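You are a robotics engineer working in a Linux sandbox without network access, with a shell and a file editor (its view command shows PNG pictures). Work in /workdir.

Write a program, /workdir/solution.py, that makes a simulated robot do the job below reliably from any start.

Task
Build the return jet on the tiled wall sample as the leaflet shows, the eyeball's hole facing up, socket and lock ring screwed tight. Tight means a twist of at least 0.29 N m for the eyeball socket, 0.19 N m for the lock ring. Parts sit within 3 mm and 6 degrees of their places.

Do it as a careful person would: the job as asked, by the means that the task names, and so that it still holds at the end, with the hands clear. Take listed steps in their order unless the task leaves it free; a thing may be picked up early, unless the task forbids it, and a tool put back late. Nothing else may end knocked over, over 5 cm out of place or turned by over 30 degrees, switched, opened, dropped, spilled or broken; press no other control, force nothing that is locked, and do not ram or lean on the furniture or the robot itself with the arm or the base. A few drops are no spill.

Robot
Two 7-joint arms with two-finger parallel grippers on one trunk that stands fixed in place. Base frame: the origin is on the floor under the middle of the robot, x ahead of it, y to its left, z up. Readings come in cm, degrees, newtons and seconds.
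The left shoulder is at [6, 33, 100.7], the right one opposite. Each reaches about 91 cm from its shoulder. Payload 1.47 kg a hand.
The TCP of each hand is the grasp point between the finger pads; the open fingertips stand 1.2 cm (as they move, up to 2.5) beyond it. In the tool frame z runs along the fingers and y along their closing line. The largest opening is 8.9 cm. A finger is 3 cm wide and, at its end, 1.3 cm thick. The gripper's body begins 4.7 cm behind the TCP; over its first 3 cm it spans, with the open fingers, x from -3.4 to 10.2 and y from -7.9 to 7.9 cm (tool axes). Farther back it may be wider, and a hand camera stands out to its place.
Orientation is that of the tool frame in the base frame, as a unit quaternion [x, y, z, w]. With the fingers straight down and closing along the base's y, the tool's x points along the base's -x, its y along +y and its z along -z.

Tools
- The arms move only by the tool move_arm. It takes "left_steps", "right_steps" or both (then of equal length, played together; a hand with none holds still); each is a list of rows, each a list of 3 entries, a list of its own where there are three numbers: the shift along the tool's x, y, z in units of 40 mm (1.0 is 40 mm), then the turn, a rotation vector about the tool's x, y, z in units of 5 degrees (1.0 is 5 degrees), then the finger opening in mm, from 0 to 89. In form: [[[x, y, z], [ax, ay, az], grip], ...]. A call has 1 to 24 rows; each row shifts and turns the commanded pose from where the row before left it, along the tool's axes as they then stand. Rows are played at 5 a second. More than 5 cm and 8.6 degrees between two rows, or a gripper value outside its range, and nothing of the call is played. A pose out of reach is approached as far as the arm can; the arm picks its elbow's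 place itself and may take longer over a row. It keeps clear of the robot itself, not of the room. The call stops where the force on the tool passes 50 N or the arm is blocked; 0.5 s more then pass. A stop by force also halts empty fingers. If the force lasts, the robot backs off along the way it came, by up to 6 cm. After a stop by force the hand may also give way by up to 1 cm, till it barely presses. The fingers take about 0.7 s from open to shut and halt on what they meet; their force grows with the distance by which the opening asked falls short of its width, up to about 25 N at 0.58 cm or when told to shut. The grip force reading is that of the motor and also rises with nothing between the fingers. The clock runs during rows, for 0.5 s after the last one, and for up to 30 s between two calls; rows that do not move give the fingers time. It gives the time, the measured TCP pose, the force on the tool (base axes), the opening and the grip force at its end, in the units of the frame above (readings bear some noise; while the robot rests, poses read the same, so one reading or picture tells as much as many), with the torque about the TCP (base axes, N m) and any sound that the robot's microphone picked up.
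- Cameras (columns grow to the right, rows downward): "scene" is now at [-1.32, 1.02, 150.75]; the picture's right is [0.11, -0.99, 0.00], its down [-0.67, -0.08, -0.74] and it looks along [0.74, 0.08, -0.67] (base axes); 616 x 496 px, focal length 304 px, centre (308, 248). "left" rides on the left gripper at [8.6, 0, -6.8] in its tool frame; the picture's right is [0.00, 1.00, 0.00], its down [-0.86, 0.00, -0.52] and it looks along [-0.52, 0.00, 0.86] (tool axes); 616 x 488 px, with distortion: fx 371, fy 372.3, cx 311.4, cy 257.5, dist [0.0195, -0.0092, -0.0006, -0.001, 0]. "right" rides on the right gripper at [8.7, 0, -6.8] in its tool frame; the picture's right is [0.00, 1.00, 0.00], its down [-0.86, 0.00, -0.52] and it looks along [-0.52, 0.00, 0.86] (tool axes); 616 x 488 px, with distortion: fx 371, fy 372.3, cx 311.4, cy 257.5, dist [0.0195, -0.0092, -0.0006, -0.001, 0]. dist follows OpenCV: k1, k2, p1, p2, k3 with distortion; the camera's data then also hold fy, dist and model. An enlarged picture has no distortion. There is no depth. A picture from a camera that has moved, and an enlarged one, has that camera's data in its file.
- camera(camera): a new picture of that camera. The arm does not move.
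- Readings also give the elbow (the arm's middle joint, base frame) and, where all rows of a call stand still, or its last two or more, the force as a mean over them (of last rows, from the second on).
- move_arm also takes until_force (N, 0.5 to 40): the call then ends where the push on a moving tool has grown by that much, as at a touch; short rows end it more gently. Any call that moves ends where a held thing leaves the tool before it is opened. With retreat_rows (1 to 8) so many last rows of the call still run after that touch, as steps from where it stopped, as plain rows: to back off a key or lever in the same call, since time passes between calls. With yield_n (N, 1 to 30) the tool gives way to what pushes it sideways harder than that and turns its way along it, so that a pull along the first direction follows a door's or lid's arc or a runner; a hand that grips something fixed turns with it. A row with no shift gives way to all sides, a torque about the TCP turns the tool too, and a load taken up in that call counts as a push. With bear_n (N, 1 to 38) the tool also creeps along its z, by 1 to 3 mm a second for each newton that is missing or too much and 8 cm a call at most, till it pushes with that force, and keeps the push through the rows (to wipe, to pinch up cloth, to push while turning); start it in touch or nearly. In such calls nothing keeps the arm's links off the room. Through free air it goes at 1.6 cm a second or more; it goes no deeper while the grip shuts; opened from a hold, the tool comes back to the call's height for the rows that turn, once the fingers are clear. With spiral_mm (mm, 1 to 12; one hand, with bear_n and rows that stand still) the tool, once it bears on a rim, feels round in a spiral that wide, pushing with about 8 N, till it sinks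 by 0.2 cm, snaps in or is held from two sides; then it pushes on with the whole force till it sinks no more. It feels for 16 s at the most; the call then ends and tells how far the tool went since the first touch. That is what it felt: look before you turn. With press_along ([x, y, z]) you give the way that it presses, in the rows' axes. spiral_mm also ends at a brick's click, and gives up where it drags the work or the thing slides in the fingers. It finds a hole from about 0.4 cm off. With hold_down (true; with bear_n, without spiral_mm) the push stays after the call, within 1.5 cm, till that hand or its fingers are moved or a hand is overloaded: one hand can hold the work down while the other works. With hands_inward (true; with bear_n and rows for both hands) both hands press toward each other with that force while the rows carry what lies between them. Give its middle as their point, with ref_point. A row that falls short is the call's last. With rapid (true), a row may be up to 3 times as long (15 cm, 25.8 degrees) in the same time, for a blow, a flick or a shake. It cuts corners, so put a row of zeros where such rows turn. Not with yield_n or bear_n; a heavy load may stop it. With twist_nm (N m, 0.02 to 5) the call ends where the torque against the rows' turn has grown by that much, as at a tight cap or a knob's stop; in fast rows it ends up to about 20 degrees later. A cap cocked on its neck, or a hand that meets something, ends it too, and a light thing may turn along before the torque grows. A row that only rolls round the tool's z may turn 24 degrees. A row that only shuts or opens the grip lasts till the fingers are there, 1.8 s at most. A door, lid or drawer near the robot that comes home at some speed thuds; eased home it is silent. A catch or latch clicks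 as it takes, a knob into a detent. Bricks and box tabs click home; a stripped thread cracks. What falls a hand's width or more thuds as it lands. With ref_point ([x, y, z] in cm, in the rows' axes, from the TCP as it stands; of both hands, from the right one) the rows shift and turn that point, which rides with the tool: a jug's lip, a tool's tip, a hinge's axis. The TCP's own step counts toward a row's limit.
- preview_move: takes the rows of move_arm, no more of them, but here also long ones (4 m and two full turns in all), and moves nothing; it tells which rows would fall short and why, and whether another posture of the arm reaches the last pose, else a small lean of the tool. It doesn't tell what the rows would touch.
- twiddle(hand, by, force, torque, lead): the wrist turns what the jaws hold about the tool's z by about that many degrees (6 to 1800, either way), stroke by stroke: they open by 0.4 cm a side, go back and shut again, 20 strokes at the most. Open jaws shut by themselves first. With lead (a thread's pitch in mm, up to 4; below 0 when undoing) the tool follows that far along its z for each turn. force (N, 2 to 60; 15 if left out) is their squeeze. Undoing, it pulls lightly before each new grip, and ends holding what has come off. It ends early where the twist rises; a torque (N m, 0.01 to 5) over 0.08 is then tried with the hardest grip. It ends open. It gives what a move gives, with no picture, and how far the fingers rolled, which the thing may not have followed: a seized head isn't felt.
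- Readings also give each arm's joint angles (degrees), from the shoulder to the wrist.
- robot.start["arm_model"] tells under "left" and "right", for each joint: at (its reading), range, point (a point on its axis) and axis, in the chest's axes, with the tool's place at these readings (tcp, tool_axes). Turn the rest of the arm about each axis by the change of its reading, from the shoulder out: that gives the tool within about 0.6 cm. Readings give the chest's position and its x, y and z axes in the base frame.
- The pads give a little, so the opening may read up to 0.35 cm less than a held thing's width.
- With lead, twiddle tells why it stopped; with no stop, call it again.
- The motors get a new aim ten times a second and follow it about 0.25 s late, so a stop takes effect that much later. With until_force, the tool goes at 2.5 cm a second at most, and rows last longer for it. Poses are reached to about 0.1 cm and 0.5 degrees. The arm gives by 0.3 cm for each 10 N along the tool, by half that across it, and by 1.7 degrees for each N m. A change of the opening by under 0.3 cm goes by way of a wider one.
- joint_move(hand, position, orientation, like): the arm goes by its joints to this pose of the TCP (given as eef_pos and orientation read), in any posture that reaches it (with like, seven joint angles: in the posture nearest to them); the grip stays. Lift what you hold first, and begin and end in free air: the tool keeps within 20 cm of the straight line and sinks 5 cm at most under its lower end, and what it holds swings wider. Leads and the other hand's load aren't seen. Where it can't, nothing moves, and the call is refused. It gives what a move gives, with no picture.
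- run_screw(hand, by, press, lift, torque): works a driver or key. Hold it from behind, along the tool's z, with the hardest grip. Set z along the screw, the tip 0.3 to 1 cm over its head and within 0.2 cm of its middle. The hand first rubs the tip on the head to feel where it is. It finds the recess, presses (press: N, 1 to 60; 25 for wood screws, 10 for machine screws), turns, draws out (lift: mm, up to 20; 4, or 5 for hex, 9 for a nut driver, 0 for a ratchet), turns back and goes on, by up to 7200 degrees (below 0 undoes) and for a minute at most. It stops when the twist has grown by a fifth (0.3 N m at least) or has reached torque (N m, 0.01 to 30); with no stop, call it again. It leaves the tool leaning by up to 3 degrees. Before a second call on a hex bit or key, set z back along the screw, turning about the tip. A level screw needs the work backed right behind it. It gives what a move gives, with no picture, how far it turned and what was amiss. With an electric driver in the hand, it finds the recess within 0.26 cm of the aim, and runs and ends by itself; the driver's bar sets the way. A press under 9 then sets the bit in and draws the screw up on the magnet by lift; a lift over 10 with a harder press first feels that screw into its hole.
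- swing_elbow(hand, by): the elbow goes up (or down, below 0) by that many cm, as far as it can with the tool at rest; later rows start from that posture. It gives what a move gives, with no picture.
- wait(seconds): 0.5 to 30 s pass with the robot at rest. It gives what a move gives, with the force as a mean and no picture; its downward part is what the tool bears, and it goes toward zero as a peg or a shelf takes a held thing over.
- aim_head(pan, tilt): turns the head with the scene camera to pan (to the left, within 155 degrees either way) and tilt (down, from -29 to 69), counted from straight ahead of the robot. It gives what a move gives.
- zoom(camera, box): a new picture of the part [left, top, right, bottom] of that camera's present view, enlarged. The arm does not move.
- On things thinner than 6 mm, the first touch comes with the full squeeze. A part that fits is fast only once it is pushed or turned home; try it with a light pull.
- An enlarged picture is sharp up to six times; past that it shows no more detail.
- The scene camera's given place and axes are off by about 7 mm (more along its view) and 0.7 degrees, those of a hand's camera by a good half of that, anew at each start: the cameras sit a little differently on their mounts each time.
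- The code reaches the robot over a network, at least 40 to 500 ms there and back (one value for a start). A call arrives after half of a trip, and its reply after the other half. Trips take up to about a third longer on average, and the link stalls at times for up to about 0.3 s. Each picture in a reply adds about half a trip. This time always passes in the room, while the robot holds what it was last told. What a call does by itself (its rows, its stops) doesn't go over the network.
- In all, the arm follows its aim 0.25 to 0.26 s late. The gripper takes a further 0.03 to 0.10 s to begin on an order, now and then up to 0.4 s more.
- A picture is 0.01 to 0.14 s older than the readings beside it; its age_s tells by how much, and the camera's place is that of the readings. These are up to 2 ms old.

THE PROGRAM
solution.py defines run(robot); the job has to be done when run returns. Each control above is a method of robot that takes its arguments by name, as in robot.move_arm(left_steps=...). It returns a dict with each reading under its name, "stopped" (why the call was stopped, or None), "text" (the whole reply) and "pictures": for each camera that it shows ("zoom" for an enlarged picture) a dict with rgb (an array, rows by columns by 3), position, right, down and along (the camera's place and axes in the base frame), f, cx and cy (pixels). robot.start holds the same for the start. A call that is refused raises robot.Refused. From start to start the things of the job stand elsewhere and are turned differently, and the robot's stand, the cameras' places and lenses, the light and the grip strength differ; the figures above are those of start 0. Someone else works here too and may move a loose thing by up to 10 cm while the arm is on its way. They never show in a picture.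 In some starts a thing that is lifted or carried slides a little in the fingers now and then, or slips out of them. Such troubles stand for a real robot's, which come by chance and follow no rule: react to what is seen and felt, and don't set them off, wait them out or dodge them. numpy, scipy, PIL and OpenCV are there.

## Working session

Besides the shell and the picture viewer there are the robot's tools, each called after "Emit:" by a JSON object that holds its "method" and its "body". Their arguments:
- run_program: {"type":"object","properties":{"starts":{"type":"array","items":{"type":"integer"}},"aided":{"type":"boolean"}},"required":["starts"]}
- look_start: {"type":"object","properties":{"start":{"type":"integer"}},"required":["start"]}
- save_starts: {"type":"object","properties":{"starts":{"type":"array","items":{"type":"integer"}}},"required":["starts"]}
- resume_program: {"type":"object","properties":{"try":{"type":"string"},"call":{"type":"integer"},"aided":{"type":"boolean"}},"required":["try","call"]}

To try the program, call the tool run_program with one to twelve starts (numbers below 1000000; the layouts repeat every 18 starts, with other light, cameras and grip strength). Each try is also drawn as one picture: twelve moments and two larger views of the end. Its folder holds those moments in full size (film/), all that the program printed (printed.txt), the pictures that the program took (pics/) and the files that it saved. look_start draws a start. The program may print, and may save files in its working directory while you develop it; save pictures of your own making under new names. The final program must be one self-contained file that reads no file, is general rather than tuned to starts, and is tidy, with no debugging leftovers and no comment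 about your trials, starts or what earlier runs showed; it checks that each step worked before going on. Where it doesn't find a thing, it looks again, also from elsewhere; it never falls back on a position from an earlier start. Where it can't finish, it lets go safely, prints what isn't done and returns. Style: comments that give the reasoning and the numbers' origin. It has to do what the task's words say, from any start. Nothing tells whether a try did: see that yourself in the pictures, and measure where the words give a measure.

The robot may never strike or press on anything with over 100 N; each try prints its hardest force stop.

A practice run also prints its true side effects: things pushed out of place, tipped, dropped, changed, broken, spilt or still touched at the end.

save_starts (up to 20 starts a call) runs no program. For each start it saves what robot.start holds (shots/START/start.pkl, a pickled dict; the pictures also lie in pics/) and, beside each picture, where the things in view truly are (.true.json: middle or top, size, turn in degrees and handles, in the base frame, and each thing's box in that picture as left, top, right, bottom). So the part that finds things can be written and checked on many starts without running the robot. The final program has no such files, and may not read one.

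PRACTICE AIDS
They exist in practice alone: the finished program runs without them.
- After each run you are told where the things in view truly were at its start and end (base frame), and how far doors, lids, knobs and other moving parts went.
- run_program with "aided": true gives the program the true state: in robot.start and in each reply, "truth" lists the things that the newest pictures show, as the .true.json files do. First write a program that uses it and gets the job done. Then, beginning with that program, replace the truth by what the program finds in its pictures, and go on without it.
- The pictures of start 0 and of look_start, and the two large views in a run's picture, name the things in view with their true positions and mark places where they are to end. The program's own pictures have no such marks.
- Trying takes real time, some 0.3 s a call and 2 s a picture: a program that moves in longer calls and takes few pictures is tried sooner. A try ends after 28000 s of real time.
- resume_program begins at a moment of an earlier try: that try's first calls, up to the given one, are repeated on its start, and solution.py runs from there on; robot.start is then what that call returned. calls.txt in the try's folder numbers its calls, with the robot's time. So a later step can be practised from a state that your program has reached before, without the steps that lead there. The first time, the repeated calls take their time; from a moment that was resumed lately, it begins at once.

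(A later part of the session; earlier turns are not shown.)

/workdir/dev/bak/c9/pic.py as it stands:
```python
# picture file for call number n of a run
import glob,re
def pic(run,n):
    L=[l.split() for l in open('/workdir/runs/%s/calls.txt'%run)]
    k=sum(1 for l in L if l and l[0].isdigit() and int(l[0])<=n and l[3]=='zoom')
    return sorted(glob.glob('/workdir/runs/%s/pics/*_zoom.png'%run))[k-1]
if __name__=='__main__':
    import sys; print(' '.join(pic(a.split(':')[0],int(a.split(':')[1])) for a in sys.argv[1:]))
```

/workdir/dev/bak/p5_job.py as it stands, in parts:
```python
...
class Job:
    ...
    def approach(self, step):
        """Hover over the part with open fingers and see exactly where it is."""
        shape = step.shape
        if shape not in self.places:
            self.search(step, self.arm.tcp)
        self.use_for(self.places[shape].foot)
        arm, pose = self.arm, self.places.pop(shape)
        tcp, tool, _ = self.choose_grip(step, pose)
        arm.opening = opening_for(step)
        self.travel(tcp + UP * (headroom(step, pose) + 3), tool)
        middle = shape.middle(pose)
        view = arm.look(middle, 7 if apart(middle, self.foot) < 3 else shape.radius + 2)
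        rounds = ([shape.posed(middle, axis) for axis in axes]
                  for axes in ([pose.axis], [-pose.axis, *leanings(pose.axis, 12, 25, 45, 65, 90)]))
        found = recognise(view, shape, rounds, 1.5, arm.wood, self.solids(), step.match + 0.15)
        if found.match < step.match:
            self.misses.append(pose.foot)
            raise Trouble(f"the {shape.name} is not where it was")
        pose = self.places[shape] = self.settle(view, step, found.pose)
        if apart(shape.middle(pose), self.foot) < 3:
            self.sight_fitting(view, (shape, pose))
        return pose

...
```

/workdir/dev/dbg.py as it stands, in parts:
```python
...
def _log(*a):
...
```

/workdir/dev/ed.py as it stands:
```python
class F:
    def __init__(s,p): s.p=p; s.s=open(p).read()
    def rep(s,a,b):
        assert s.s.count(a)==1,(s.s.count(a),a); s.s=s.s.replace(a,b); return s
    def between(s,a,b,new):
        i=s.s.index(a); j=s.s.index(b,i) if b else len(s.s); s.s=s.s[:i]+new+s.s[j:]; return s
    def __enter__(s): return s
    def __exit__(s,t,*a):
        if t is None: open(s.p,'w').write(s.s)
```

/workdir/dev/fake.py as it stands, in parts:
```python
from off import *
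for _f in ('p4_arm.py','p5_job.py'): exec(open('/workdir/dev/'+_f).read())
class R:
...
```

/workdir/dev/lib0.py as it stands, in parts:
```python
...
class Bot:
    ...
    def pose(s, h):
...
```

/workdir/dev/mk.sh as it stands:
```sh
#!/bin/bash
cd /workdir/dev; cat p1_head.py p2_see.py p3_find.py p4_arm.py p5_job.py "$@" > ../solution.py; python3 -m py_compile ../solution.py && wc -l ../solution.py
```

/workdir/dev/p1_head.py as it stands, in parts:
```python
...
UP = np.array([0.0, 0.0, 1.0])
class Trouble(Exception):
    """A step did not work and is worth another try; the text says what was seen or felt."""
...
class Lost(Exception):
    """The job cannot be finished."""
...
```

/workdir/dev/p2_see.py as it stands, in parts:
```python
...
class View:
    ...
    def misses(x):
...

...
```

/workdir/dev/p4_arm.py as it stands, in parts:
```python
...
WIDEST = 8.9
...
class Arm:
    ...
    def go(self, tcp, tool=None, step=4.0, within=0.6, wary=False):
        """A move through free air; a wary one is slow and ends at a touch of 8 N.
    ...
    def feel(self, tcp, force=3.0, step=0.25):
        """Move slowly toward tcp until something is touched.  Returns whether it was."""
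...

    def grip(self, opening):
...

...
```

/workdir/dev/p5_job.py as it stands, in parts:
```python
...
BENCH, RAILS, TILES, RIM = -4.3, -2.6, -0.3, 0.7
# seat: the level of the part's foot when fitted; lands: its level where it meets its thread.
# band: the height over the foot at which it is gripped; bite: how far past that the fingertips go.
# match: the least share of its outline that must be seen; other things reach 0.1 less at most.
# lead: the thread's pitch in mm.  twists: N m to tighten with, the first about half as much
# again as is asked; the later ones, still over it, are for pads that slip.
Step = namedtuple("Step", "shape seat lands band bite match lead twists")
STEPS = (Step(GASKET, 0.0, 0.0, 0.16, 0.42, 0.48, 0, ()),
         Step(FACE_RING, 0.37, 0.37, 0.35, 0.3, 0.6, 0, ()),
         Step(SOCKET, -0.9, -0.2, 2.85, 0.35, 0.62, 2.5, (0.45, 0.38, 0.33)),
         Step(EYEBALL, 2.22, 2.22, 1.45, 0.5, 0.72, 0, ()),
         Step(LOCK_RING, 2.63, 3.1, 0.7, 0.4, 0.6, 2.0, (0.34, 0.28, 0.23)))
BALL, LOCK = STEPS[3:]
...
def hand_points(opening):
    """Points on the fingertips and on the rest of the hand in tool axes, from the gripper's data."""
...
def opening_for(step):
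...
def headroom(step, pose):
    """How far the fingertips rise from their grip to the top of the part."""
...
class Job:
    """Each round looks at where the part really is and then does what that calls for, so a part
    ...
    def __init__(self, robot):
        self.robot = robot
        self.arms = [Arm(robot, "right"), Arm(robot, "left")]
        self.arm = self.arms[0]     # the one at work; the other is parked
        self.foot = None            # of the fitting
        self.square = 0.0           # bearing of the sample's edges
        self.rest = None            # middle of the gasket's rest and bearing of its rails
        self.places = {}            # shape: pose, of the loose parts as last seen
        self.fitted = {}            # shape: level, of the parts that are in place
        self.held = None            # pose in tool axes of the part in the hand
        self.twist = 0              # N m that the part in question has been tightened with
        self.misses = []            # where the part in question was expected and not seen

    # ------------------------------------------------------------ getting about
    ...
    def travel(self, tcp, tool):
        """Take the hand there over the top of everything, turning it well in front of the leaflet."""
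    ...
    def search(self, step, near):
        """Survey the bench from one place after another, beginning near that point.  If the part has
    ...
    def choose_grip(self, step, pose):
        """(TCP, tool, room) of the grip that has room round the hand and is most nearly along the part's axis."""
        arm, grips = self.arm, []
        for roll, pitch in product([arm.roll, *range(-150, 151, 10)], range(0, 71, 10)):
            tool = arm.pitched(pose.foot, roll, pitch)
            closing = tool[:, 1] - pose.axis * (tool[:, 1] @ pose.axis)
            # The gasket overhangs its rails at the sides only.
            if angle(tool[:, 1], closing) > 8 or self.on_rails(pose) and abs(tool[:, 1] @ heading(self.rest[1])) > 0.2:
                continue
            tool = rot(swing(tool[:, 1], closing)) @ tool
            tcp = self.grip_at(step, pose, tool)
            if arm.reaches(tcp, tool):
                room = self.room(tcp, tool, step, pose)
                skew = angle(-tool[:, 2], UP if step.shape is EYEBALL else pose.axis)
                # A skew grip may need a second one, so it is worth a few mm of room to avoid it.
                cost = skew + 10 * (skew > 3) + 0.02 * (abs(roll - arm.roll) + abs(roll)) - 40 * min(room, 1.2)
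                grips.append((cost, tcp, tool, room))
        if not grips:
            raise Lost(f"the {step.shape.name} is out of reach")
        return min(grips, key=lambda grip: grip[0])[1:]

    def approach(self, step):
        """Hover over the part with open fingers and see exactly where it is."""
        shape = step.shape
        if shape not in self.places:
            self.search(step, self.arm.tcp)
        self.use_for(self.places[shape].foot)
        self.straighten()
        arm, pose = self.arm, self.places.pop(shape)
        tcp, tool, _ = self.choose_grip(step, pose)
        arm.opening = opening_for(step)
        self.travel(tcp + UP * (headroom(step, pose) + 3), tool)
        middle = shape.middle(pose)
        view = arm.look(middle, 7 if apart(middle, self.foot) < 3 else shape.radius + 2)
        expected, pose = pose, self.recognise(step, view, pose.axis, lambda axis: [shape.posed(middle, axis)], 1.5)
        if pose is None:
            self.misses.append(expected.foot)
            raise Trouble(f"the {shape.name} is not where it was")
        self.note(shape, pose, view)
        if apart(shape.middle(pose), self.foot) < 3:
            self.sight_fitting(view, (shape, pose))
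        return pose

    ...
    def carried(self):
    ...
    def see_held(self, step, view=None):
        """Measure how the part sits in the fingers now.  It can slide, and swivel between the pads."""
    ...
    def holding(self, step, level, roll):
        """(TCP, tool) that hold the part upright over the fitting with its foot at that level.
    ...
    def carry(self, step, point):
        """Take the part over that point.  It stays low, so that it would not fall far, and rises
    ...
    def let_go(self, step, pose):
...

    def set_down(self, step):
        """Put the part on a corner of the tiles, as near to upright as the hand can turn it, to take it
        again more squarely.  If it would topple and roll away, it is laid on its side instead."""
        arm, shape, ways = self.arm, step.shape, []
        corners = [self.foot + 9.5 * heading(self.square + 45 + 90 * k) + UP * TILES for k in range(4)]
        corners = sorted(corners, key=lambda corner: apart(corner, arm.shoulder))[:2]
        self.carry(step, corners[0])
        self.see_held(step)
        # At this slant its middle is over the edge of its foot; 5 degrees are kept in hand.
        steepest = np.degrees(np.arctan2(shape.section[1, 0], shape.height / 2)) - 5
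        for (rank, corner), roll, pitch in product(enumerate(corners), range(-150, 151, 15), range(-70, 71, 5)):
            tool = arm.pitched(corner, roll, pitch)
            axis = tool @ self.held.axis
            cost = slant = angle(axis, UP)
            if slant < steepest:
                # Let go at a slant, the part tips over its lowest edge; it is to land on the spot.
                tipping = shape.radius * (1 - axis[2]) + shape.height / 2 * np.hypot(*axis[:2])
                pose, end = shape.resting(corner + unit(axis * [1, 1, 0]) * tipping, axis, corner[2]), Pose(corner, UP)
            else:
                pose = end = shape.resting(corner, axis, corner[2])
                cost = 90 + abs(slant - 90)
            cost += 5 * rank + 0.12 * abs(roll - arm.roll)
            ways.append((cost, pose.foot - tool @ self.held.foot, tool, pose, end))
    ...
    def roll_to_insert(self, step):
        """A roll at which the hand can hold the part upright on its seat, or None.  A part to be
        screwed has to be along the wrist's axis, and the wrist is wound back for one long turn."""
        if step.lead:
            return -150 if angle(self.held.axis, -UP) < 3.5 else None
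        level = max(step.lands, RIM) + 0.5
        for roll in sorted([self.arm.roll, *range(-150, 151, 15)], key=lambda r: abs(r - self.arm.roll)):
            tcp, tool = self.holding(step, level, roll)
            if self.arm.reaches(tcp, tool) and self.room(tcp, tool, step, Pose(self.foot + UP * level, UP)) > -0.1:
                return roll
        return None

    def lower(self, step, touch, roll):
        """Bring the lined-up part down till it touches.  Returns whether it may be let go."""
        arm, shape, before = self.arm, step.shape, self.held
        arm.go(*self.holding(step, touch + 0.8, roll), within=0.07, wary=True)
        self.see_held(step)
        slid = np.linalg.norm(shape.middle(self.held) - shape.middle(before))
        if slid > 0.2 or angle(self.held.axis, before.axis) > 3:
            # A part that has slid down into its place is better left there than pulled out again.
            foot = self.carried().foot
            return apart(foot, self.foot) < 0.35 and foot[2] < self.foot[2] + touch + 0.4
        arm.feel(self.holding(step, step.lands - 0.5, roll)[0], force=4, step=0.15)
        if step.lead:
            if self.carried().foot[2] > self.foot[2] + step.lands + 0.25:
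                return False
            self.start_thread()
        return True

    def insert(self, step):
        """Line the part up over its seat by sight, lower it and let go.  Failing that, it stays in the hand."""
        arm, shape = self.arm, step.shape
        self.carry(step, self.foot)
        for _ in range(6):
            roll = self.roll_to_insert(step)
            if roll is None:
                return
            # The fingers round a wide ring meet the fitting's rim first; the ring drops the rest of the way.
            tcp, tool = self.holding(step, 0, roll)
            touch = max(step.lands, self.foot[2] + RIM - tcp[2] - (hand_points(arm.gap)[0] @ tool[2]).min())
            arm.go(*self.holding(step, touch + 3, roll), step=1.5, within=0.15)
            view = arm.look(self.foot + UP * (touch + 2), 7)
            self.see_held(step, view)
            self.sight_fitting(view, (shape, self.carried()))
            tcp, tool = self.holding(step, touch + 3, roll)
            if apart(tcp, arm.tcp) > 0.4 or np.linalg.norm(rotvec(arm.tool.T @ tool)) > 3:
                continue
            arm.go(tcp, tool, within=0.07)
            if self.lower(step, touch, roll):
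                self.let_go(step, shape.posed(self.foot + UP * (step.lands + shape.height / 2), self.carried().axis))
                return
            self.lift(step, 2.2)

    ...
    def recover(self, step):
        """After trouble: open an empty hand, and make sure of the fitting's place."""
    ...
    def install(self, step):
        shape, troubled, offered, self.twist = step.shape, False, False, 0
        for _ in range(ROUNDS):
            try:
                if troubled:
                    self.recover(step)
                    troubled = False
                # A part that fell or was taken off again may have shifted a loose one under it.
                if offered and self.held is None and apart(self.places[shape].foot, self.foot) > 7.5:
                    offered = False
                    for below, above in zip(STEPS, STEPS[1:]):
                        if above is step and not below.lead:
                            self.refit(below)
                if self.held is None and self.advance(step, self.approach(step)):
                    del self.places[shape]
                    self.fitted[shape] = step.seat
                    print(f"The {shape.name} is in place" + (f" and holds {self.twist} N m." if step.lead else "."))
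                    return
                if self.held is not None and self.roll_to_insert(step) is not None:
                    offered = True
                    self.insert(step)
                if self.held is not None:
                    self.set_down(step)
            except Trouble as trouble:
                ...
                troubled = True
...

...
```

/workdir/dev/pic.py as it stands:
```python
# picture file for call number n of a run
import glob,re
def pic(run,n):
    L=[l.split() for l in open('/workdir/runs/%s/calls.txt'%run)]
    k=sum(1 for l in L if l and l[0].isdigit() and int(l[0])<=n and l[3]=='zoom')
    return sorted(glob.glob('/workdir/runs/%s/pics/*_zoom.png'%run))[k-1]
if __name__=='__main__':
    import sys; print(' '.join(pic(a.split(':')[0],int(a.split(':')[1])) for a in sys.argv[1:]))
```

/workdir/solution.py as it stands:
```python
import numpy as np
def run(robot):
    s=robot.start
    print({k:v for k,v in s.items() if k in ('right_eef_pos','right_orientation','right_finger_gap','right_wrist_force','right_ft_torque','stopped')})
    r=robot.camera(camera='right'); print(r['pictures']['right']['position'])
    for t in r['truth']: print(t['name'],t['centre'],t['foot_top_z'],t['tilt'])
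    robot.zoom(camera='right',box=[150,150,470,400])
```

Emit:
{"method": "resume_program", "body": {"try": "061_start109", "call": 264, "aided": true}}

```text
start 109: the program ran to its end; ended at 427 s after 2 calls; force stops 0; side effects: none; picture: runs/063_start109/film.png
truly, at the start (base frame, cm): rubber gasket middle [62.1, 22.7, 75.9], turned -83.0 degrees; face ring middle [81.8, 17.8, 74.5], turned -95.0 degrees; jet eyeball middle [66.4, -16.9, 75.4], turned -62.0 degrees; eyeball socket middle [58.3, -20.9, 76.2], turned -89.0 degrees; lock ring middle [77.2, -24.7, 75.1], turned -90.0 degrees; scaled impeller middle [57.0, 82.0, 77.5], turned -90.0 degrees; tiled wall sample middle [65.5, 0.0, 76.5], turned -90.0 degrees; scrap tray middle [70.5, 78.0, 75.7], turned -90.0 degrees
truly, at the end (base frame, cm): rubber gasket middle [61.4, -4.9, 78.5], turned -111.0 degrees; face ring middle [61.3, -4.9, 79.2], turned -127.0 degrees; jet eyeball middle [65.7, -18.4, 75.4], turned -50.0 degrees; eyeball socket middle [61.5, -4.9, 80.3], turned 93.0 degrees; lock ring middle [77.2, -24.7, 75.1], turned -90.0 degrees; tiled wall sample middle [61.5, -4.9, 76.5], turned -100.0 degrees; gasket rest middle [62.1, 22.7, 74.8], turned -83.0 degrees
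{'stopped': None, 'right_eef_pos': [47.07, -13.35, 90.08], 'right_orientation': [-0.607, 0.79, -0.073, -0.044], 'right_wrist_force': [-1.1, 0.2, -0.8], 'right_ft_torque': [-0.02, -0.03, 0.02], 'right_finger_gap': 0.0}
[ 44.8  -20.25  97.51]
rubber gasket [61.4, -4.9, 78.5] [78.3, 78.7] 0
face ring [61.3, -4.9, 79.2] [78.7, 79.8] 0
jet eyeball [65.7, -18.4, 75.4] [74.0, 76.9] 0
eyeball socket [61.5, -4.9, 80.3] [78.1, 82.5] 0
lock ring [77.2, -24.7, 75.1] [74.0, 76.2] 0
tiled wall sample [61.5, -4.9, 76.5] [74.0, 79.0] 0
gasket rest [62.1, 22.7, 74.8] [74.0, 75.7] 0
```

```bash
cd /workdir/dev; ./mk.sh; md5sum ../solution.py; python3 - <<'E'
import glob,re,numpy as np
np.set_printoptions(suppress=True,precision=2)
for f in sorted(glob.glob('/workdir/runs/0*/log.txt')):
    if int(f.split('/')[3][:3])<20: continue
    last=None; part=''
    for l in open(f):
        if '=== install' in l: part=l.split('install')[1].strip()
        if ' pick ' in l or 'letgo' in l or 'TROUBLE' in l: last=None
        m=re.search(r'held \[([^\]]*)\] skew ([\d.]+)',l)
        if m:
            p=np.array(m.group(1).split(),float); s=float(m.group(2))
            if last is not None and np.linalg.norm(p-last[0])>0.3: print(f.split('/')[3],part,last[0],'->',p,'d',p-last[0],'skew',last[1],s)
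            last=(p,s)
E
cd ..; python3 mont.py /tmp/m1.png 5 0.55 $(python3 dev/pic.py $(for n in 226 232 236 243 250; do echo 061_start109:$n; done))
```

```text
1475 ../solution.py
2d3dfec5a5bf56183dc53e0bb96ac965  ../solution.py
022_start2 eyeball socket [ 1.26 -0.05  0.31] -> [0.88 0.08 0.57] d [-0.38  0.13  0.26] skew 120.5 119.9
027_start23 jet eyeball [-0.2  -0.01  3.35] -> [-0.12 -0.07  2.76] d [ 0.08 -0.06 -0.59] skew 0.7 0.2
031_start47 face ring [-1.6   0.08  1.69] -> [-1.88  0.1   2.01] d [-0.28  0.02  0.32] skew 27.6 28.4
031_start49 eyeball socket [0.11 0.03 4.7 ] -> [1.13 0.03 4.76] d [1.02 0.   0.06] skew 0.0 36.0
031_start49 eyeball socket [1.13 0.03 4.76] -> [-0.12  0.03  6.42] d [-1.25  0.    1.66] skew 36.0 3.7
031_start52 face ring [-1.55  0.    1.52] -> [-1.67 -0.01  1.84] d [-0.12 -0.01  0.32] skew 30.5 28.6
035_start55 jet eyeball [ 0.01 -0.01  3.53] -> [ 0.02 -0.03  2.99] d [ 0.01 -0.02 -0.54] skew 0.7 2.4
035_start63 lock ring [0.02 0.   2.24] -> [ 0.01 -0.    1.9 ] d [-0.01 -0.   -0.34] skew 0.2 0.9
036_start500002 eyeball socket [-0.06  0.04  4.78] -> [-0.13 -0.1   5.26] d [-0.07 -0.14  0.48] skew 0.3 0.1
036_start500002 eyeball socket [-0.13 -0.1   5.26] -> [-0.01 -0.04  6.15] d [0.12 0.06 0.89] skew 0.1 4.2
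036_start500002 jet eyeball [-0.31  0.03  3.43] -> [-0.23 -0.01  3.05] d [ 0.08 -0.04 -0.38] skew 0.6 0.4
036_start65 eyeball socket [0.06 0.01 4.62] -> [ 0.14 -0.02  5.05] d [ 0.08 -0.03  0.43] skew 0.2 0.2
036_start68 rubber gasket [-0.    0.03  1.18] -> [-0.26 -0.01  1.  ] d [-0.26 -0.04 -0.18] skew 1.3 3.7
036_start71 lock ring [-0.01 -0.02  2.4 ] -> [-0.8  -0.02  1.52] d [-0.79  0.   -0.88] skew 0.2 31.1
036_start71 lock ring [-0.8  -0.02  1.52] -> [0.01 0.03 2.42] d [0.81 0.05 0.9 ] skew 31.1 0.9
036_start8128 jet eyeball [0.03 0.08 3.35] -> [0.1  0.02 2.83] d [ 0.07 -0.06 -0.52] skew 0.3 0.5
040_start67 face ring [0.11 0.   4.72] -> [0.21 0.02 5.38] d [0.1  0.02 0.66] skew 0.5 1.3
040_start67 lock ring [-0.64 -0.06  1.58] -> [-1.12 -0.09  1.52] d [-0.48 -0.03 -0.06] skew 110.9 108.0
045_start67 jet eyeball [-0.23 -0.02  3.46] -> [-0.16 -0.03  3.06] d [ 0.07 -0.01 -0.4 ] skew 0.1 0.8
049_start74 lock ring [-0.07  0.    2.4 ] -> [-0.01  0.02  1.89] d [ 0.06  0.02 -0.51] skew 0.9 1.0
049_start78 rubber gasket [-0.08 -0.09  1.12] -> [-0.37 -0.07  0.71] d [-0.29  0.02 -0.41] skew 1.8 10.1
049_start81 lock ring [0.11 0.03 2.4 ] -> [-0.02 -0.    2.09] d [-0.13 -0.03 -0.31] skew 0.4 0.3
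049_start82 face ring [0.1  0.14 4.72] -> [0.11 0.03 5.17] d [ 0.01 -0.11  0.45] skew 2.7 1.1
050_start1 lock ring [-0.07 -0.    2.36] -> [-0.13  0.    1.88] d [-0.06  0.   -0.48] skew 0.8 0.4
050_start2 lock ring [ 0.07 -0.03  2.57] -> [0.05 0.02 1.81] d [-0.02  0.05 -0.76] skew 0.5 1.1
051_start67 face ring [-1.36 -0.1   1.54] -> [-1.54 -0.06  1.82] d [-0.18  0.04  0.28] skew 30.7 33.2
057_start94 eyeball socket [-0.09 -0.04  4.72] -> [-0.07 -0.01  5.32] d [0.02 0.03 0.6 ] skew 0.1 0.8
059_start2005 face ring [ 0.08 -0.08  4.57] -> [ 0.08 -0.07  5.18] d [0.   0.01 0.61] skew 0.6 0.5
059_start2006 face ring [0.18 0.02 4.6 ] -> [ 0.16 -0.    5.3 ] d [-0.02 -0.02  0.7 ] skew 0.3 0.8
059_start2007 face ring [ 0.04 -0.05  4.52] -> [ 0.05 -0.01  5.2 ] d [0.01 0.04 0.68] skew 0.1 0.3
059_start2007 lock ring [ 0.04 -0.04  2.36] -> [-0.06 -0.03  1.84] d [-0.1   0.01 -0.52] skew 0.2 0.5
059_start2011 lock ring [-0.76 -0.02  1.61] -> [-1.51 -0.12  1.56] d [-0.75 -0.1  -0.05] skew 110.8 111.2
```

View /tmp/m1.png

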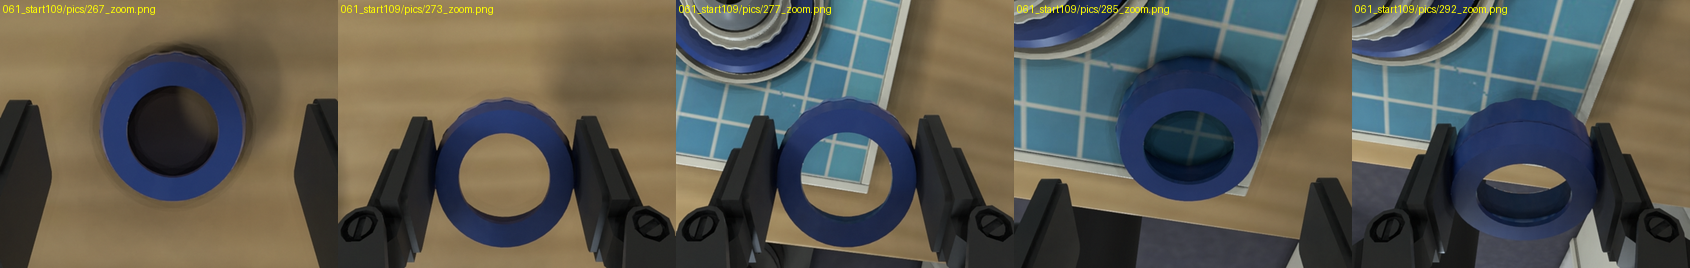

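```bash
cd /workdir/dev; python3 - <<'E'
from ed import F
with F('p5_job.py') as f:
    f.rep('''# band: the height over the foot at which it is gripped; bite: how far past that the fingertips go.
''','''# band: the height over the foot at which it is gripped; bite: how far past that the fingertips go.
# ledge: the level of what lies under the fingertips as they put it in, from the sections.
''')
    f.rep('''Step = namedtuple("Step", "shape seat lands band bite match lead twists")
STEPS = (Step(GASKET, 0.0, 0.0, 0.16, 0.42, 0.48, 0, ()),
         Step(FACE_RING, 0.37, 0.37, 0.35, 0.3, 0.6, 0, ()),
         Step(SOCKET, -0.9, -0.2, 2.85, 0.35, 0.62, 2.5, (0.45, 0.38, 0.33)),
         Step(EYEBALL, 2.22, 2.22, 1.45, 0.5, 0.72, 0, ()),
         Step(LOCK_RING, 2.63, 3.1, 0.7, 0.4, 0.6, 2.0, (0.34, 0.28, 0.23)))''',
'''Step = namedtuple("Step", "shape seat lands band bite ledge match lead twists")
STEPS = (Step(GASKET, 0.0, 0.0, 0.16, 0.42, RIM, 0.48, 0, ()),
         Step(FACE_RING, 0.37, 0.37, 0.35, 0.3, RIM, 0.6, 0, ()),
         Step(SOCKET, -0.9, -0.2, 2.85, 0.35, 1.39, 0.62, 2.5, (0.45, 0.38, 0.33)),
         Step(EYEBALL, 2.22, 2.22, 1.45, 0.5, 3.48, 0.72, 0, ()),
         Step(LOCK_RING, 2.63, 3.1, 0.7, 0.4, 2.6, 0.6, 2.0, (0.34, 0.28, 0.23)))''')
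    f.rep('''            raise Lost(f"the {step.shape.name} is out of reach")''','''            self.misses.append(pose.foot)
            raise Trouble(f"the {step.shape.name} is out of reach")''')
    f.rep('''        arm.opening = opening_for(step)
        self.travel(tcp + UP * (headroom(step, pose) + 3), tool)
''','''        arm.opening = max(arm.opening, opening_for(step))     # they may still stand round a wider part
        self.travel(tcp + UP * (headroom(step, pose) + 3), tool)
        arm.opening = opening_for(step)
''')
    f.rep('''    def lower(self, step, touch, roll):
        """Bring the lined-up part down till it touches.  Returns whether it may be let go."""
        arm, shape, before = self.arm, step.shape, self.held
''','''    def touchdown(self, step, roll):
        """The level of the held part at which the fingertips land.  With a wide ring, or a part that has
        slid up between them, they do so first, and it has to drop the rest of the way."""
        tcp, tool = self.holding(step, 0, roll)
        return self.foot[2] + step.ledge - tcp[2] - (hand_points(self.arm.gap)[0] @ tool[2]).min()

    def lower(self, step, touch, roll):
        """Bring the lined-up part down till it touches.  Returns whether it may be let go."""
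        arm, shape, before = self.arm, step.shape, self.held
''')
    f.rep('''        if step.lead:
            if self.carried().foot[2] > self.foot[2] + step.lands + 0.25:''','''        # Without room for the fingers to follow it down one turn, its thread is started with a new grip.
        if step.lead and self.touchdown(step, roll) < step.lands - step.lead / 10:
            if self.carried().foot[2] > self.foot[2] + step.lands + 0.25:''')
    f.rep('''            # The fingers round a wide ring meet the fitting's rim first; the ring drops the rest of the way.
            tcp, tool = self.holding(step, 0, roll)
            touch = max(step.lands, self.foot[2] + RIM - tcp[2] - (hand_points(arm.gap)[0] @ tool[2]).min())
''','''            touch = max(step.lands, self.touchdown(step, roll))
''')
    f.rep('''                    self.recover(step)
                    troubled = False
''','''                    self.recover(step)
                    troubled = False
                    # What went wrong at the seat may lie in the grip, so the part is taken afresh.
                    if offered and self.held is not None:
                        self.set_down(step)
''')
E
grep -n "touch" p5_job.py; cat x2.py x13.py x11.py
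```

```text
5:# Levels over the floor of the fitting's recess, measured in pictures and by touch.
177:        """Work out how this hand's camera sits, from the empty fitting seen four ways and touched."""
512:    def touchdown(self, step, roll):
518:    def lower(self, step, touch, roll):
519:        """Bring the lined-up part down till it touches.  Returns whether it may be let go."""
521:        arm.go(*self.holding(step, touch + 0.8, roll), within=0.07, wary=True)
527:            return apart(foot, self.foot) < 0.35 and foot[2] < self.foot[2] + touch + 0.4
530:        if step.lead and self.touchdown(step, roll) < step.lands - step.lead / 10:
544:            touch = max(step.lands, self.touchdown(step, roll))
545:            arm.go(*self.holding(step, touch + 3, roll), step=1.5, within=0.15)
546:            view = arm.look(self.foot + UP * (touch + 2), 7)
549:            tcp, tool = self.holding(step, touch + 3, roll)
553:            if self.lower(step, touch, roll):
# drop experiments: the first time each part is carried, it is let go in a set way
_DROPS=None
_carry=Job.carry
def _c(self,step,point):
    todo=_DROPS.get(step.shape.name)
    if todo:
        off,lean=todo.pop(0); a=self.arm; sh=step.shape
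        tgt=self.foot+np.array(off,float)
        _carry(self,step,tgt)
        tool=rot(lean)@a.tool
        a.go(tgt-tool@sh.middle(self.held),tool,step=1.5,wary=True)
        a.grip(8.9); a.go(a.tcp+UP*2); _log('#### DROPPED',sh.name,off,lean)
        raise Trouble('dropped')
    _carry(self,step,point)
Job.carry=_c
_run2=run
def run(robot):
    global _DROPS
    _DROPS=_PLAN(robot)
    _run2(robot)
def _PLAN(robot):
    k=int(robot.start['left_eef_pos'][0]*100)%3
    _log('PLAN',k)
    return [{'rubber gasket':[((-2,12.5,2.5),(0,0,0))],'face ring':[((-1,4.5,3.0),(0,0,0))],'eyeball socket':[((-6,-6,2.4),(0,0,0))]},
            {'rubber gasket':[((-1,4,3.0),(0,0,0))],'face ring':[((-2,11.5,2.0),(0,0,0))],'lock ring':[((-1,-11,3.0),(0,0,0))]},
            {'face ring':[((-11.5,3,2.0),(0,0,0))],'eyeball socket':[((-1,-3.6,4.5),(0,0,0))],'jet eyeball':[((-3,-7,2.2),(0,0,0))]}][k]
def _PLAN(robot): return {'lock ring':[((-1,2.8,7.2),(0,0,0))]}
```

```bash
cd /workdir/dev; python3 - <<'E'
from ed import F
with F('p5_job.py') as f:
    f.rep('''        self.carry(step, corners[0])
        self.see_held(step)
''','''        self.carry(step, corners[0])
        try:
            self.see_held(step)
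        except Trouble:
            # However it hangs in the fingers, it is eased onto the tiles, to be looked for there.
            arm.feel(arm.tcp - UP * 10)
            self.let_go(step, self.carried())
            raise
''')
E
cat > x14.py <<'E'
# induced: deep grips (faked ledge), a snag at the seat, a part not seen in the hand
_K={}
_td=Job.touchdown
def _t(self,step,roll): return _td(self,step,roll)+_K['deep'].get(step.shape.name,0)
Job.touchdown=_t
_lo=Job.lower
def _l(self,step,touch,roll):
    if step.shape.name in _K['snag']:
        _K['snag'].remove(step.shape.name); _log('#### SNAG'); raise Trouble('snag')
    a=self.arm; f=a.feel
    if step.shape.name in _K['deep']:
        a.feel=lambda tcp,**k: f(self.holding(step,touch,roll)[0],**k)
    try: return _lo(self,step,touch,roll)
    finally:
        a.__dict__.pop('feel',None)
Job.lower=_l
_sh=Job.see_held
def _s(self,step,view=None):
    if _K['blind'].get(step.shape.name,0)>0:
        _K['blind'][step.shape.name]-=1; _log('#### BLIND'); raise Trouble('blind')
    _sh(self,step,view)
Job.see_held=_s
_run14=run
def run(robot):
    k=int(robot.start['left_eef_pos'][0]*100)%3; _log('PLAN',k)
    _K.update([dict(deep={'lock ring':1.3,'eyeball socket':1.3,'jet eyeball':1.3},snag=[],blind={}),
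               dict(deep={'lock ring':1.9,'eyeball socket':2.0},snag=['lock ring','face ring'],blind={}),
               dict(deep={'rubber gasket':0.6,'face ring':0.6},snag=['eyeball socket'],blind={'lock ring':3,'jet eyeball':3})][k])
    _run14(robot)
E
./mk.sh dbg.py x14.py; cat sum.sh
```

```text
1597 ../solution.py
#!/bin/bash
for d in /workdir/runs/$1_*; do echo "${d##*/} tilts $(grep FINAL $d/log.txt | grep -o 'tilt [0-9]*' | awk '{printf "%s ",$2}')| $(grep '    twiddle [0-9-]' $d/log.txt | awk '{printf "%d@%s/%d ", $4,$5,$7}')| $(for k in set_down nudge press_gasket wipe_upright; do printf "%s " $(grep -c " $k" $d/log.txt); done)"; done
```

Emit:
{"method": "run_program", "body": {"starts": [2080,2081,2082,2083,2084,2085], "aided": true}}

```text
start 2080: the program ran to its end; ended at 681 s after 333 calls; force stops 0; side effects: none; picture: runs/064_start2080/film.png
truly, at the start (base frame, cm): rubber gasket middle [63.6, 21.1, 75.9], turned -53.0 degrees; face ring middle [76.9, 20.2, 74.5], turned -95.0 degrees; jet eyeball middle [69.4, -24.2, 75.4], turned -102.0 degrees; eyeball socket middle [57.2, -20.9, 76.2], turned -122.0 degrees; lock ring middle [77.4, -22.7, 75.1], turned -76.0 degrees; gasket rest middle [63.6, 21.1, 74.8], turned -53.0 degrees; tiled wall sample middle [65.5, 0.0, 76.5], turned -90.0 degrees
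truly, at the end (base frame, cm): rubber gasket middle [65.6, 0.0, 78.5], turned -69.0 degrees; face ring middle [65.5, 0.0, 79.2], turned -113.0 degrees; jet eyeball middle [65.5, 0.0, 82.0], turned -73.0 degrees; eyeball socket middle [65.5, 0.0, 79.6], turned 27.0 degrees; lock ring middle [65.5, 0.0, 82.0], turned -79.0 degrees; gasket rest middle [63.6, 21.1, 74.8], turned -53.0 degrees
The rubber gasket is in place.
The face ring is in place.
Looking again: snag.
The face ring is in place.
The eyeball socket is in place and holds 0.45 N m.
Looking again: blind.
Looking again: blind.
Looking again: blind.
The jet eyeball is in place.
Looking again: blind.
Looking again: blind.
Looking again: blind.
The lock ring is in place and holds 0.34 N m.
The eyeball's hole faces up, 0.3 degrees off.

start 2081: the program ran to its end; ended at 638 s after 306 calls; force stops 0; side effects: none; picture: runs/064_start2081/film.png
truly, at the start (base frame, cm): rubber gasket middle [58.1, 23.8, 75.9], turned -61.0 degrees; face ring middle [81.8, 20.2, 74.5], turned -78.0 degrees; jet eyeball middle [69.9, -19.7, 75.4], turned -87.0 degrees; eyeball socket middle [57.7, -23.5, 76.2], turned -63.0 degrees; lock ring middle [76.9, -23.1, 75.1], turned -94.0 degrees; gasket rest middle [58.1, 23.8, 74.8], turned -61.0 degrees; tiled wall sample middle [65.5, 0.0, 76.5], turned -90.0 degrees
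truly, at the end (base frame, cm): rubber gasket middle [65.5, -0.1, 78.5], turned -79.0 degrees; face ring middle [65.5, 0.1, 79.2], turned -96.0 degrees; jet eyeball middle [65.5, 0.0, 81.9], turned -67.0 degrees; eyeball socket middle [65.5, 0.0, 79.6], turned 91.0 degrees; lock ring middle [65.5, 0.0, 82.0], turned -92.0 degrees; gasket rest middle [58.1, 23.8, 74.8], turned -61.0 degrees
The rubber gasket is in place.
The face ring is in place.
The eyeball socket is in place and holds 0.45 N m.
The jet eyeball is in place.
The lock ring is in place and holds 0.34 N m.
The eyeball's hole faces up, 0.2 degrees off.

start 2082: the program ran to its end; ended at 766 s after 318 calls; force stops 0; side effects: none; picture: runs/064_start2082/film.png
truly, at the start (base frame, cm): rubber gasket middle [60.3, 21.0, 75.9], turned -84.0 degrees; face ring middle [83.9, 23.1, 74.5], turned -100.0 degrees; jet eyeball middle [67.9, -17.3, 75.4], turned -56.0 degrees; eyeball socket middle [59.9, -21.2, 76.2], turned -78.0 degrees; lock ring middle [75.4, -23.6, 75.1], turned -80.0 degrees; gasket rest middle [60.3, 21.0, 74.8], turned -84.0 degrees; tiled wall sample middle [65.5, 0.0, 76.5], turned -90.0 degrees
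truly, at the end (base frame, cm): rubber gasket middle [65.5, 0.0, 78.5], turned -102.0 degrees; face ring middle [65.5, -0.1, 79.2], turned -122.0 degrees; jet eyeball middle [65.5, 0.0, 81.9], turned -46.0 degrees; eyeball socket middle [65.5, 0.0, 79.6], turned 67.0 degrees; lock ring middle [65.5, 0.0, 82.0], turned 119.0 degrees; gasket rest middle [60.3, 21.0, 74.8], turned -84.0 degrees
The rubber gasket is in place.
Looking again: snag.
The rubber gasket is in place.
The face ring is in place.
The eyeball socket is in place and holds 0.45 N m.
The jet eyeball is in place.
Looking again: snag.
The jet eyeball is in place.
The lock ring is in place and holds 0.34 N m.
The eyeball's hole faces up, 0.2 degrees off.

start 2083: the program ran to its end; ended at 572 s after 260 calls; force stops 0; side effects: none; picture: runs/064_start2083/film.png
truly, at the start (base frame, cm): rubber gasket middle [63.4, 20.0, 75.9], turned -94.0 degrees; face ring middle [75.8, 26.5, 74.5], turned -102.0 degrees; jet eyeball middle [70.1, -25.7, 75.4], turned -100.0 degrees; eyeball socket middle [54.0, -18.4, 76.2], turned -108.0 degrees; lock ring middle [80.2, -20.6, 75.1], turned -88.0 degrees; gasket rest middle [63.4, 20.0, 74.8], turned -94.0 degrees; tiled wall sample middle [65.5, 0.0, 76.5], turned -90.0 degrees
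truly, at the end (base frame, cm): rubber gasket middle [65.6, -0.1, 78.5], turned -110.0 degrees; face ring middle [65.4, 0.0, 79.2], turned -125.0 degrees; jet eyeball middle [65.5, 0.0, 81.9], turned -73.0 degrees; eyeball socket middle [65.5, 0.0, 79.6], turned 41.0 degrees; lock ring middle [65.5, 0.0, 82.0], turned -86.0 degrees; gasket rest middle [63.4, 20.0, 74.8], turned -94.0 degrees
The rubber gasket is in place.
The face ring is in place.
The eyeball socket is in place and holds 0.45 N m.
The jet eyeball is in place.
The lock ring is in place and holds 0.34 N m.
The eyeball's hole faces up, 0.3 degrees off.

start 2084: the program ran to its end; ended at 704 s after 327 calls; force stops 0; side effects: none; picture: runs/064_start2084/film.png
truly, at the start (base frame, cm): rubber gasket middle [59.5, 19.7, 75.9], turned -118.0 degrees; face ring middle [77.9, 17.3, 74.5], turned -99.0 degrees; jet eyeball middle [63.5, -17.4, 75.4], turned -72.0 degrees; eyeball socket middle [54.1, -17.5, 76.2], turned -87.0 degrees; lock ring middle [71.2, -27.4, 75.1], turned -100.0 degrees; gasket rest middle [59.5, 19.7, 74.8], turned -118.0 degrees; tiled wall sample middle [65.5, 0.0, 76.5], turned -90.0 degrees
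truly, at the end (base frame, cm): rubber gasket middle [65.4, -0.1, 78.5], turned -133.0 degrees; face ring middle [65.6, -0.1, 79.2], turned -74.0 degrees; jet eyeball middle [65.5, 0.0, 81.9], turned -61.0 degrees; eyeball socket middle [65.5, 0.0, 79.6], turned 60.0 degrees; lock ring middle [65.5, 0.0, 82.0], turned -105.0 degrees; gasket rest middle [59.5, 19.7, 74.8], turned -118.0 degrees
The rubber gasket is in place.
Looking again: snag.
The rubber gasket is in place.
The face ring is in place.
The eyeball socket is in place and holds 0.45 N m.
The jet eyeball is in place.
Looking again: snag.
The jet eyeball is in place.
The lock ring is in place and holds 0.34 N m.
The eyeball's hole faces up, 0.5 degrees off.

start 2085: the program ran to its end; ended at 671 s after 336 calls; force stops 0; side effects: none; picture: runs/064_start2085/film.png
truly, at the start (base frame, cm): rubber gasket middle [57.5, 19.3, 75.9], turned -92.0 degrees; face ring middle [76.8, 20.8, 74.5], turned -84.0 degrees; jet eyeball middle [67.0, -15.5, 75.4], turned -114.0 degrees; eyeball socket middle [56.8, -18.4, 76.2], turned -96.0 degrees; lock ring middle [73.6, -24.2, 75.1], turned -97.0 degrees; gasket rest middle [57.5, 19.3, 74.8], turned -92.0 degrees; tiled wall sample middle [65.5, 0.0, 76.5], turned -90.0 degrees
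truly, at the end (base frame, cm): rubber gasket middle [65.6, -0.1, 78.5], turned -106.0 degrees; face ring middle [65.5, 0.0, 79.2], turned -102.0 degrees; jet eyeball middle [65.5, 0.0, 81.9], turned -107.0 degrees; eyeball socket middle [65.5, 0.0, 79.6], turned 51.0 degrees; lock ring middle [65.5, 0.0, 82.0], turned -8.0 degrees; gasket rest middle [57.5, 19.4, 74.8], turned -92.0 degrees
The rubber gasket is in place.
Looking again: snag.
The rubber gasket is in place.
The face ring is in place.
The eyeball socket is in place and holds 0.45 N m.
The jet eyeball is in place.
Looking again: snag.
The jet eyeball is in place.
The lock ring is in place and holds 0.34 N m.
The eyeball's hole faces up, 0.1 degrees off.
```

```bash
cd /workdir/dev; ./sum.sh 064; for s in 2080 2081 2082 2083; do echo == $s; grep -h "PLAN\|letgo\|####\|start_thread" ../runs/064_start$s/log.txt | cut -c13-90 | tr -s ' ' | tr '\n' '|'; echo; done; ./mk.sh
```

```text
064_start2080 tilts 0 0 0 0 0 | 754@0.1/465 289@0.1/0 50@0.45/1 50@0.45/1 810@0.1/541 269@0.1/0 50@0.34/1 50@0.34/2 | 3 0 1 1 
064_start2081 tilts 0 0 0 0 0 | 951@0.1/775 200@0.1/0 50@0.45/1 50@0.45/1 855@0.1/541 314@0.1/0 50@0.34/2 50@0.34/1 | 1 0 1 1 
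064_start2082 tilts 0 0 0 0 0 | 918@0.1/773 200@0.1/0 50@0.45/1 50@0.45/1 757@0.1/540 217@0.1/0 50@0.34/1 50@0.34/1 | 2 0 2 0 
064_start2083 tilts 0 0 0 0 0 | 950@0.1/773 200@0.1/1 50@0.45/1 50@0.45/1 913@0.1/541 372@0.1/0 50@0.34/1 50@0.34/1 | 1 0 1 1 
064_start2084 tilts 0 0 0 0 0 | 861@0.1/773 200@0.1/0 50@0.45/1 50@0.45/1 832@0.1/541 291@0.1/0 50@0.34/2 50@0.34/1 | 2 0 2 1 
064_start2085 tilts 0 0 0 0 0 | 919@0.1/758 200@0.1/0 50@0.45/1 50@0.45/1 713@0.1/541 200@0.1/0 50@0.34/1 50@0.34/1 | 2 0 2 1 
== 2080
PLAN 2| letgo [0.12 0.04 1.93]| letgo [-0.07 -0.11 1.21]|#### SNAG| letgo [-6.66 -6.69 -0.22]| start_thread [ 0.01 0.12 -0.37] [-4.3, 0.2, 5.1]| letgo [-0.03 0.07 -0.37]| start_thread [-0.14 0.01 -0.45] [-8.1, -5.6, 4.5]| letgo [-0.14 -0. -0.45]|#### BLIND|#### BLIND|#### BLIND| letgo [-6.55 -6.6 4.8 ]| letgo [ 0.09 -0.02 2.55]|#### BLIND|#### BLIND| letgo [-6.85 -6.26 5.4 ]|#### BLIND| start_thread [-0.06 -0.01 2.99] [1.8, 1.8, 4.7]| letgo [-0.06 -0.01 2.99]|
== 2081
PLAN 0| letgo [ 0.1 -0.13 1.18]| letgo [-0. 0.07 0.73]| letgo [ 0.09 -0.02 0.32]| start_thread [ 0.02 0.06 -0.37] [-3.1, 0.0, 5.3]| letgo [ 0.02 0.05 -0.37]| letgo [0.08 0.08 3.92]| letgo [-6.69 -6.52 -0.25]| letgo [-0.1 0.01 3.58]| start_thread [0.02 0.01 2.94] [-3.2, -1.4, 4.2]| letgo [0.03 0.01 2.94]|
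== 2082
PLAN 1| letgo [ 0.14 -0.11 1.06]|#### SNAG| letgo [-6.75 6.53 -0.14]| letgo [-0.01 -0.07 0.79]| letgo [-0.01 0. 0.96]| start_thread [-0. 0.04 -0.4 ] [-2.4, 0.2, 5.4]| letgo [-0. 0.05 -0.4 ]| letgo [-0. -0.01 2.53]|#### SNAG| letgo [-6.78 -6.74 -0.26]| letgo [0.06 0.05 4.28]| start_thread [0.01 0.01 2.95] [-1.4, -0.3, 3.8]| letgo [0.01 0.01 2.95]|
== 2083
PLAN 0| letgo [ 0.06 -0.08 1.17]| letgo [0. 0.02 0.73]| letgo [ 0.02 -0.05 0.31]| start_thread [ 0.01 -0.06 -0.38] [-1.0, -2.2, 5.2]| letgo [ 0.01 -0.05 -0.38]| letgo [-0.03 -0.01 3.77]| letgo [-6.62 -6.7 -0.27]| letgo [-0.13 0.05 3.66]| start_thread [-0.03 -0.01 2.95] [-2.4, 0.2, 2.9]| letgo [-0.03 -0.01 2.95]|
1492 ../solution.py
```

```bash
cd /workdir/dev; grep -n -A12 "BLIND" ../runs/064_start2080/log.txt | cut -c1-150 | sed -n 1,34p; grep -n -B6 -A3 "letgo \[-6.85" ../runs/064_start2080/log.txt | cut -c1-150
```

```text
167: 204  415.2 #### BLIND
168- 204  415.2 !! TROUBLE blind ([3.9, -15.5, -3.3, 118.0, -1.0, 77.4, 0.8], [9.3, 41.0, -2.1, 80.5, 1.6, 58.3, 11.3])
169- 204  415.2 recover jet eyeball right 
170- 204  415.2 find_fitting  right [ 9. 41. -2. 80.  2. 58. 11.]
171- 208  421.2       fit wall fitting n1 0.58 mid [65.56  0.05 78.66] foot z 78.31 tilt 0.0 
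172- 208  421.2 insert jet eyeball right 
173: 211  424.6 #### BLIND
174- 211  424.6 !! TROUBLE blind ([3.9, -15.5, -3.3, 118.0, -1.0, 77.4, 0.8], [25.2, 49.9, 6.8, 59.1, -5.6, 71.4, 2.4])
175- 211  424.6 recover jet eyeball right 
176- 211  424.6 find_fitting  right [25. 50.  7. 59. -6. 71.  2.]
177- 214  427.8       fit wall fitting n1 0.57 mid [65.56  0.06 78.66] foot z 78.31 tilt 0.0 
178- 214  427.8 set_down jet eyeball right 
179: 215  430.2 #### BLIND
180- 215  430.2 !! TROUBLE blind ([3.9, -15.5, -3.3, 118.0, -1.0, 77.4, 0.8], [17.9, 9.5, 8.4, 112.7, -0.2, 38.3, -0.5])
181- 217  439.6     letgo [-6.55 -6.6   4.8 ]
182- 218  440.7 recover jet eyeball right 
183- 219  441.5 find_fitting  right [ 19.  18.   7. 119.  -3.  23.   1.]
184- 222  444.5       fit wall fitting n1 0.71 mid [65.55  0.04 78.66] foot z 78.31 tilt 0.0 
185- 222  444.5 search jet eyeball right 
186- 222  444.5 survey  right 
187- 226  447.1       fit jet eyeball n1 0.97 mid [59.81 -5.86 79.51] foot z 78.06 tilt 0.4 TRUE [59.8, -5.9, 79.4] z[78.0, 80.9] tilt 0
188- 226  447.1       fit jet eyeball n1 0.98 mid [59.81 -5.86 79.51] foot z 80.96 tilt 179.7 TRUE [59.8, -5.9, 79.4] z[78.0, 80.9] tilt 0
189- 226  447.1 approach jet eyeball right [ 20.  -6.   9. 128.   2.  25.  -2.]
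190- 226  447.1     grip [59.81 -5.86 81.39] roll -0 lean 0.0 room 1.50
191- 229  451.1       fit jet eyeball n1 0.95 mid [59.81 -5.9  79.46] foot z 78.01 tilt 0.2 TRUE [59.8, -5.9, 79.4] z[78.0, 80.9] tilt 0
--
228: 264  509.7 #### BLIND
229- 264  509.7 !! TROUBLE blind ([3.9, -15.5, -3.3, 118.0, -1.0, 77.4, 0.8], [12.2, 42.6, -4.6, 91.7, -8.5, 16.4, 19.2])
230- 264  509.7 recover lock ring right 
231- 264  509.7 find_fitting  right [12. 43. -5. 92. -8. 16. 19.]
232- 269  515.9       fit wall fitting n1 0.60 mid [65.55  0.06 78.66] foot z 78.31 tilt 0.0 
233- 269  515.9 set_down lock ring right 
234: 270  518.2 #### BLIND
235- 270  518.2 !! TROUBLE blind ([3.9, -15.5, -3.3, 118.0, -1.0, 77.4, 0.8], [17.5, 11.1, 9.6, 110.7, -1.6, 38.5, 1.0])
230- 264  509.7 recover lock ring right 
231- 264  509.7 find_fitting  right [12. 43. -5. 92. -8. 16. 19.]
232- 269  515.9       fit wall fitting n1 0.60 mid [65.55  0.06 78.66] foot z 78.31 tilt 0.0 
233- 269  515.9 set_down lock ring right 
234- 270  518.2 #### BLIND
235- 270  518.2 !! TROUBLE blind ([3.9, -15.5, -3.3, 118.0, -1.0, 77.4, 0.8], [17.5, 11.1, 9.6, 110.7, -1.6, 38.5, 1.0])
236: 272  527.6     letgo [-6.85 -6.26  5.4 ]
237- 273  528.6 recover lock ring right 
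238- 274  529.5 find_fitting  right [ 19.  20.   8. 116.  -4.  24.   3.]
239- 277  531.8       fit wall fitting n1 0.73 mid [65.55  0.05 78.66] foot z 78.31 tilt 0.0 
```

```bash
cd /workdir/dev; python3 - <<'E'
from ed import F
with F('p5_job.py') as f:
    f.rep('''            # However it hangs in the fingers, it is eased onto the tiles, to be looked for there.
            arm.feel(arm.tcp - UP * 10)
            self.let_go(step, self.carried())
            raise
''','''            self.ease_down(step)        # however it hangs in the fingers; it is then looked for afresh
            raise
''')
    f.rep('''    def set_down(self, step):
''','''    def ease_down(self, step):
        """Lower the held part onto whatever is under it, and let go."""
        self.arm.feel(np.array([*self.arm.tcp[:2], self.foot[2] + BENCH]))
        self.let_go(step, self.carried())

    def set_down(self, step):
''')
    f.rep('''        arm = self.arm
        if self.held is not None:
            with suppress(Trouble):
                self.set_down(step)
        if self.held is not None:
            with suppress(Trouble):
                arm.feel(arm.tcp - UP * 15)
        with suppress(Trouble):
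            arm.grip(WIDEST)
''','''        for put_down in (self.set_down, self.ease_down):
            if self.held is not None:
                with suppress(Trouble):
                    put_down(step)
        with suppress(Trouble):
            self.arm.grip(WIDEST)
''')
E
./mk.sh dbg.py
```

```text
1568 ../solution.py
```

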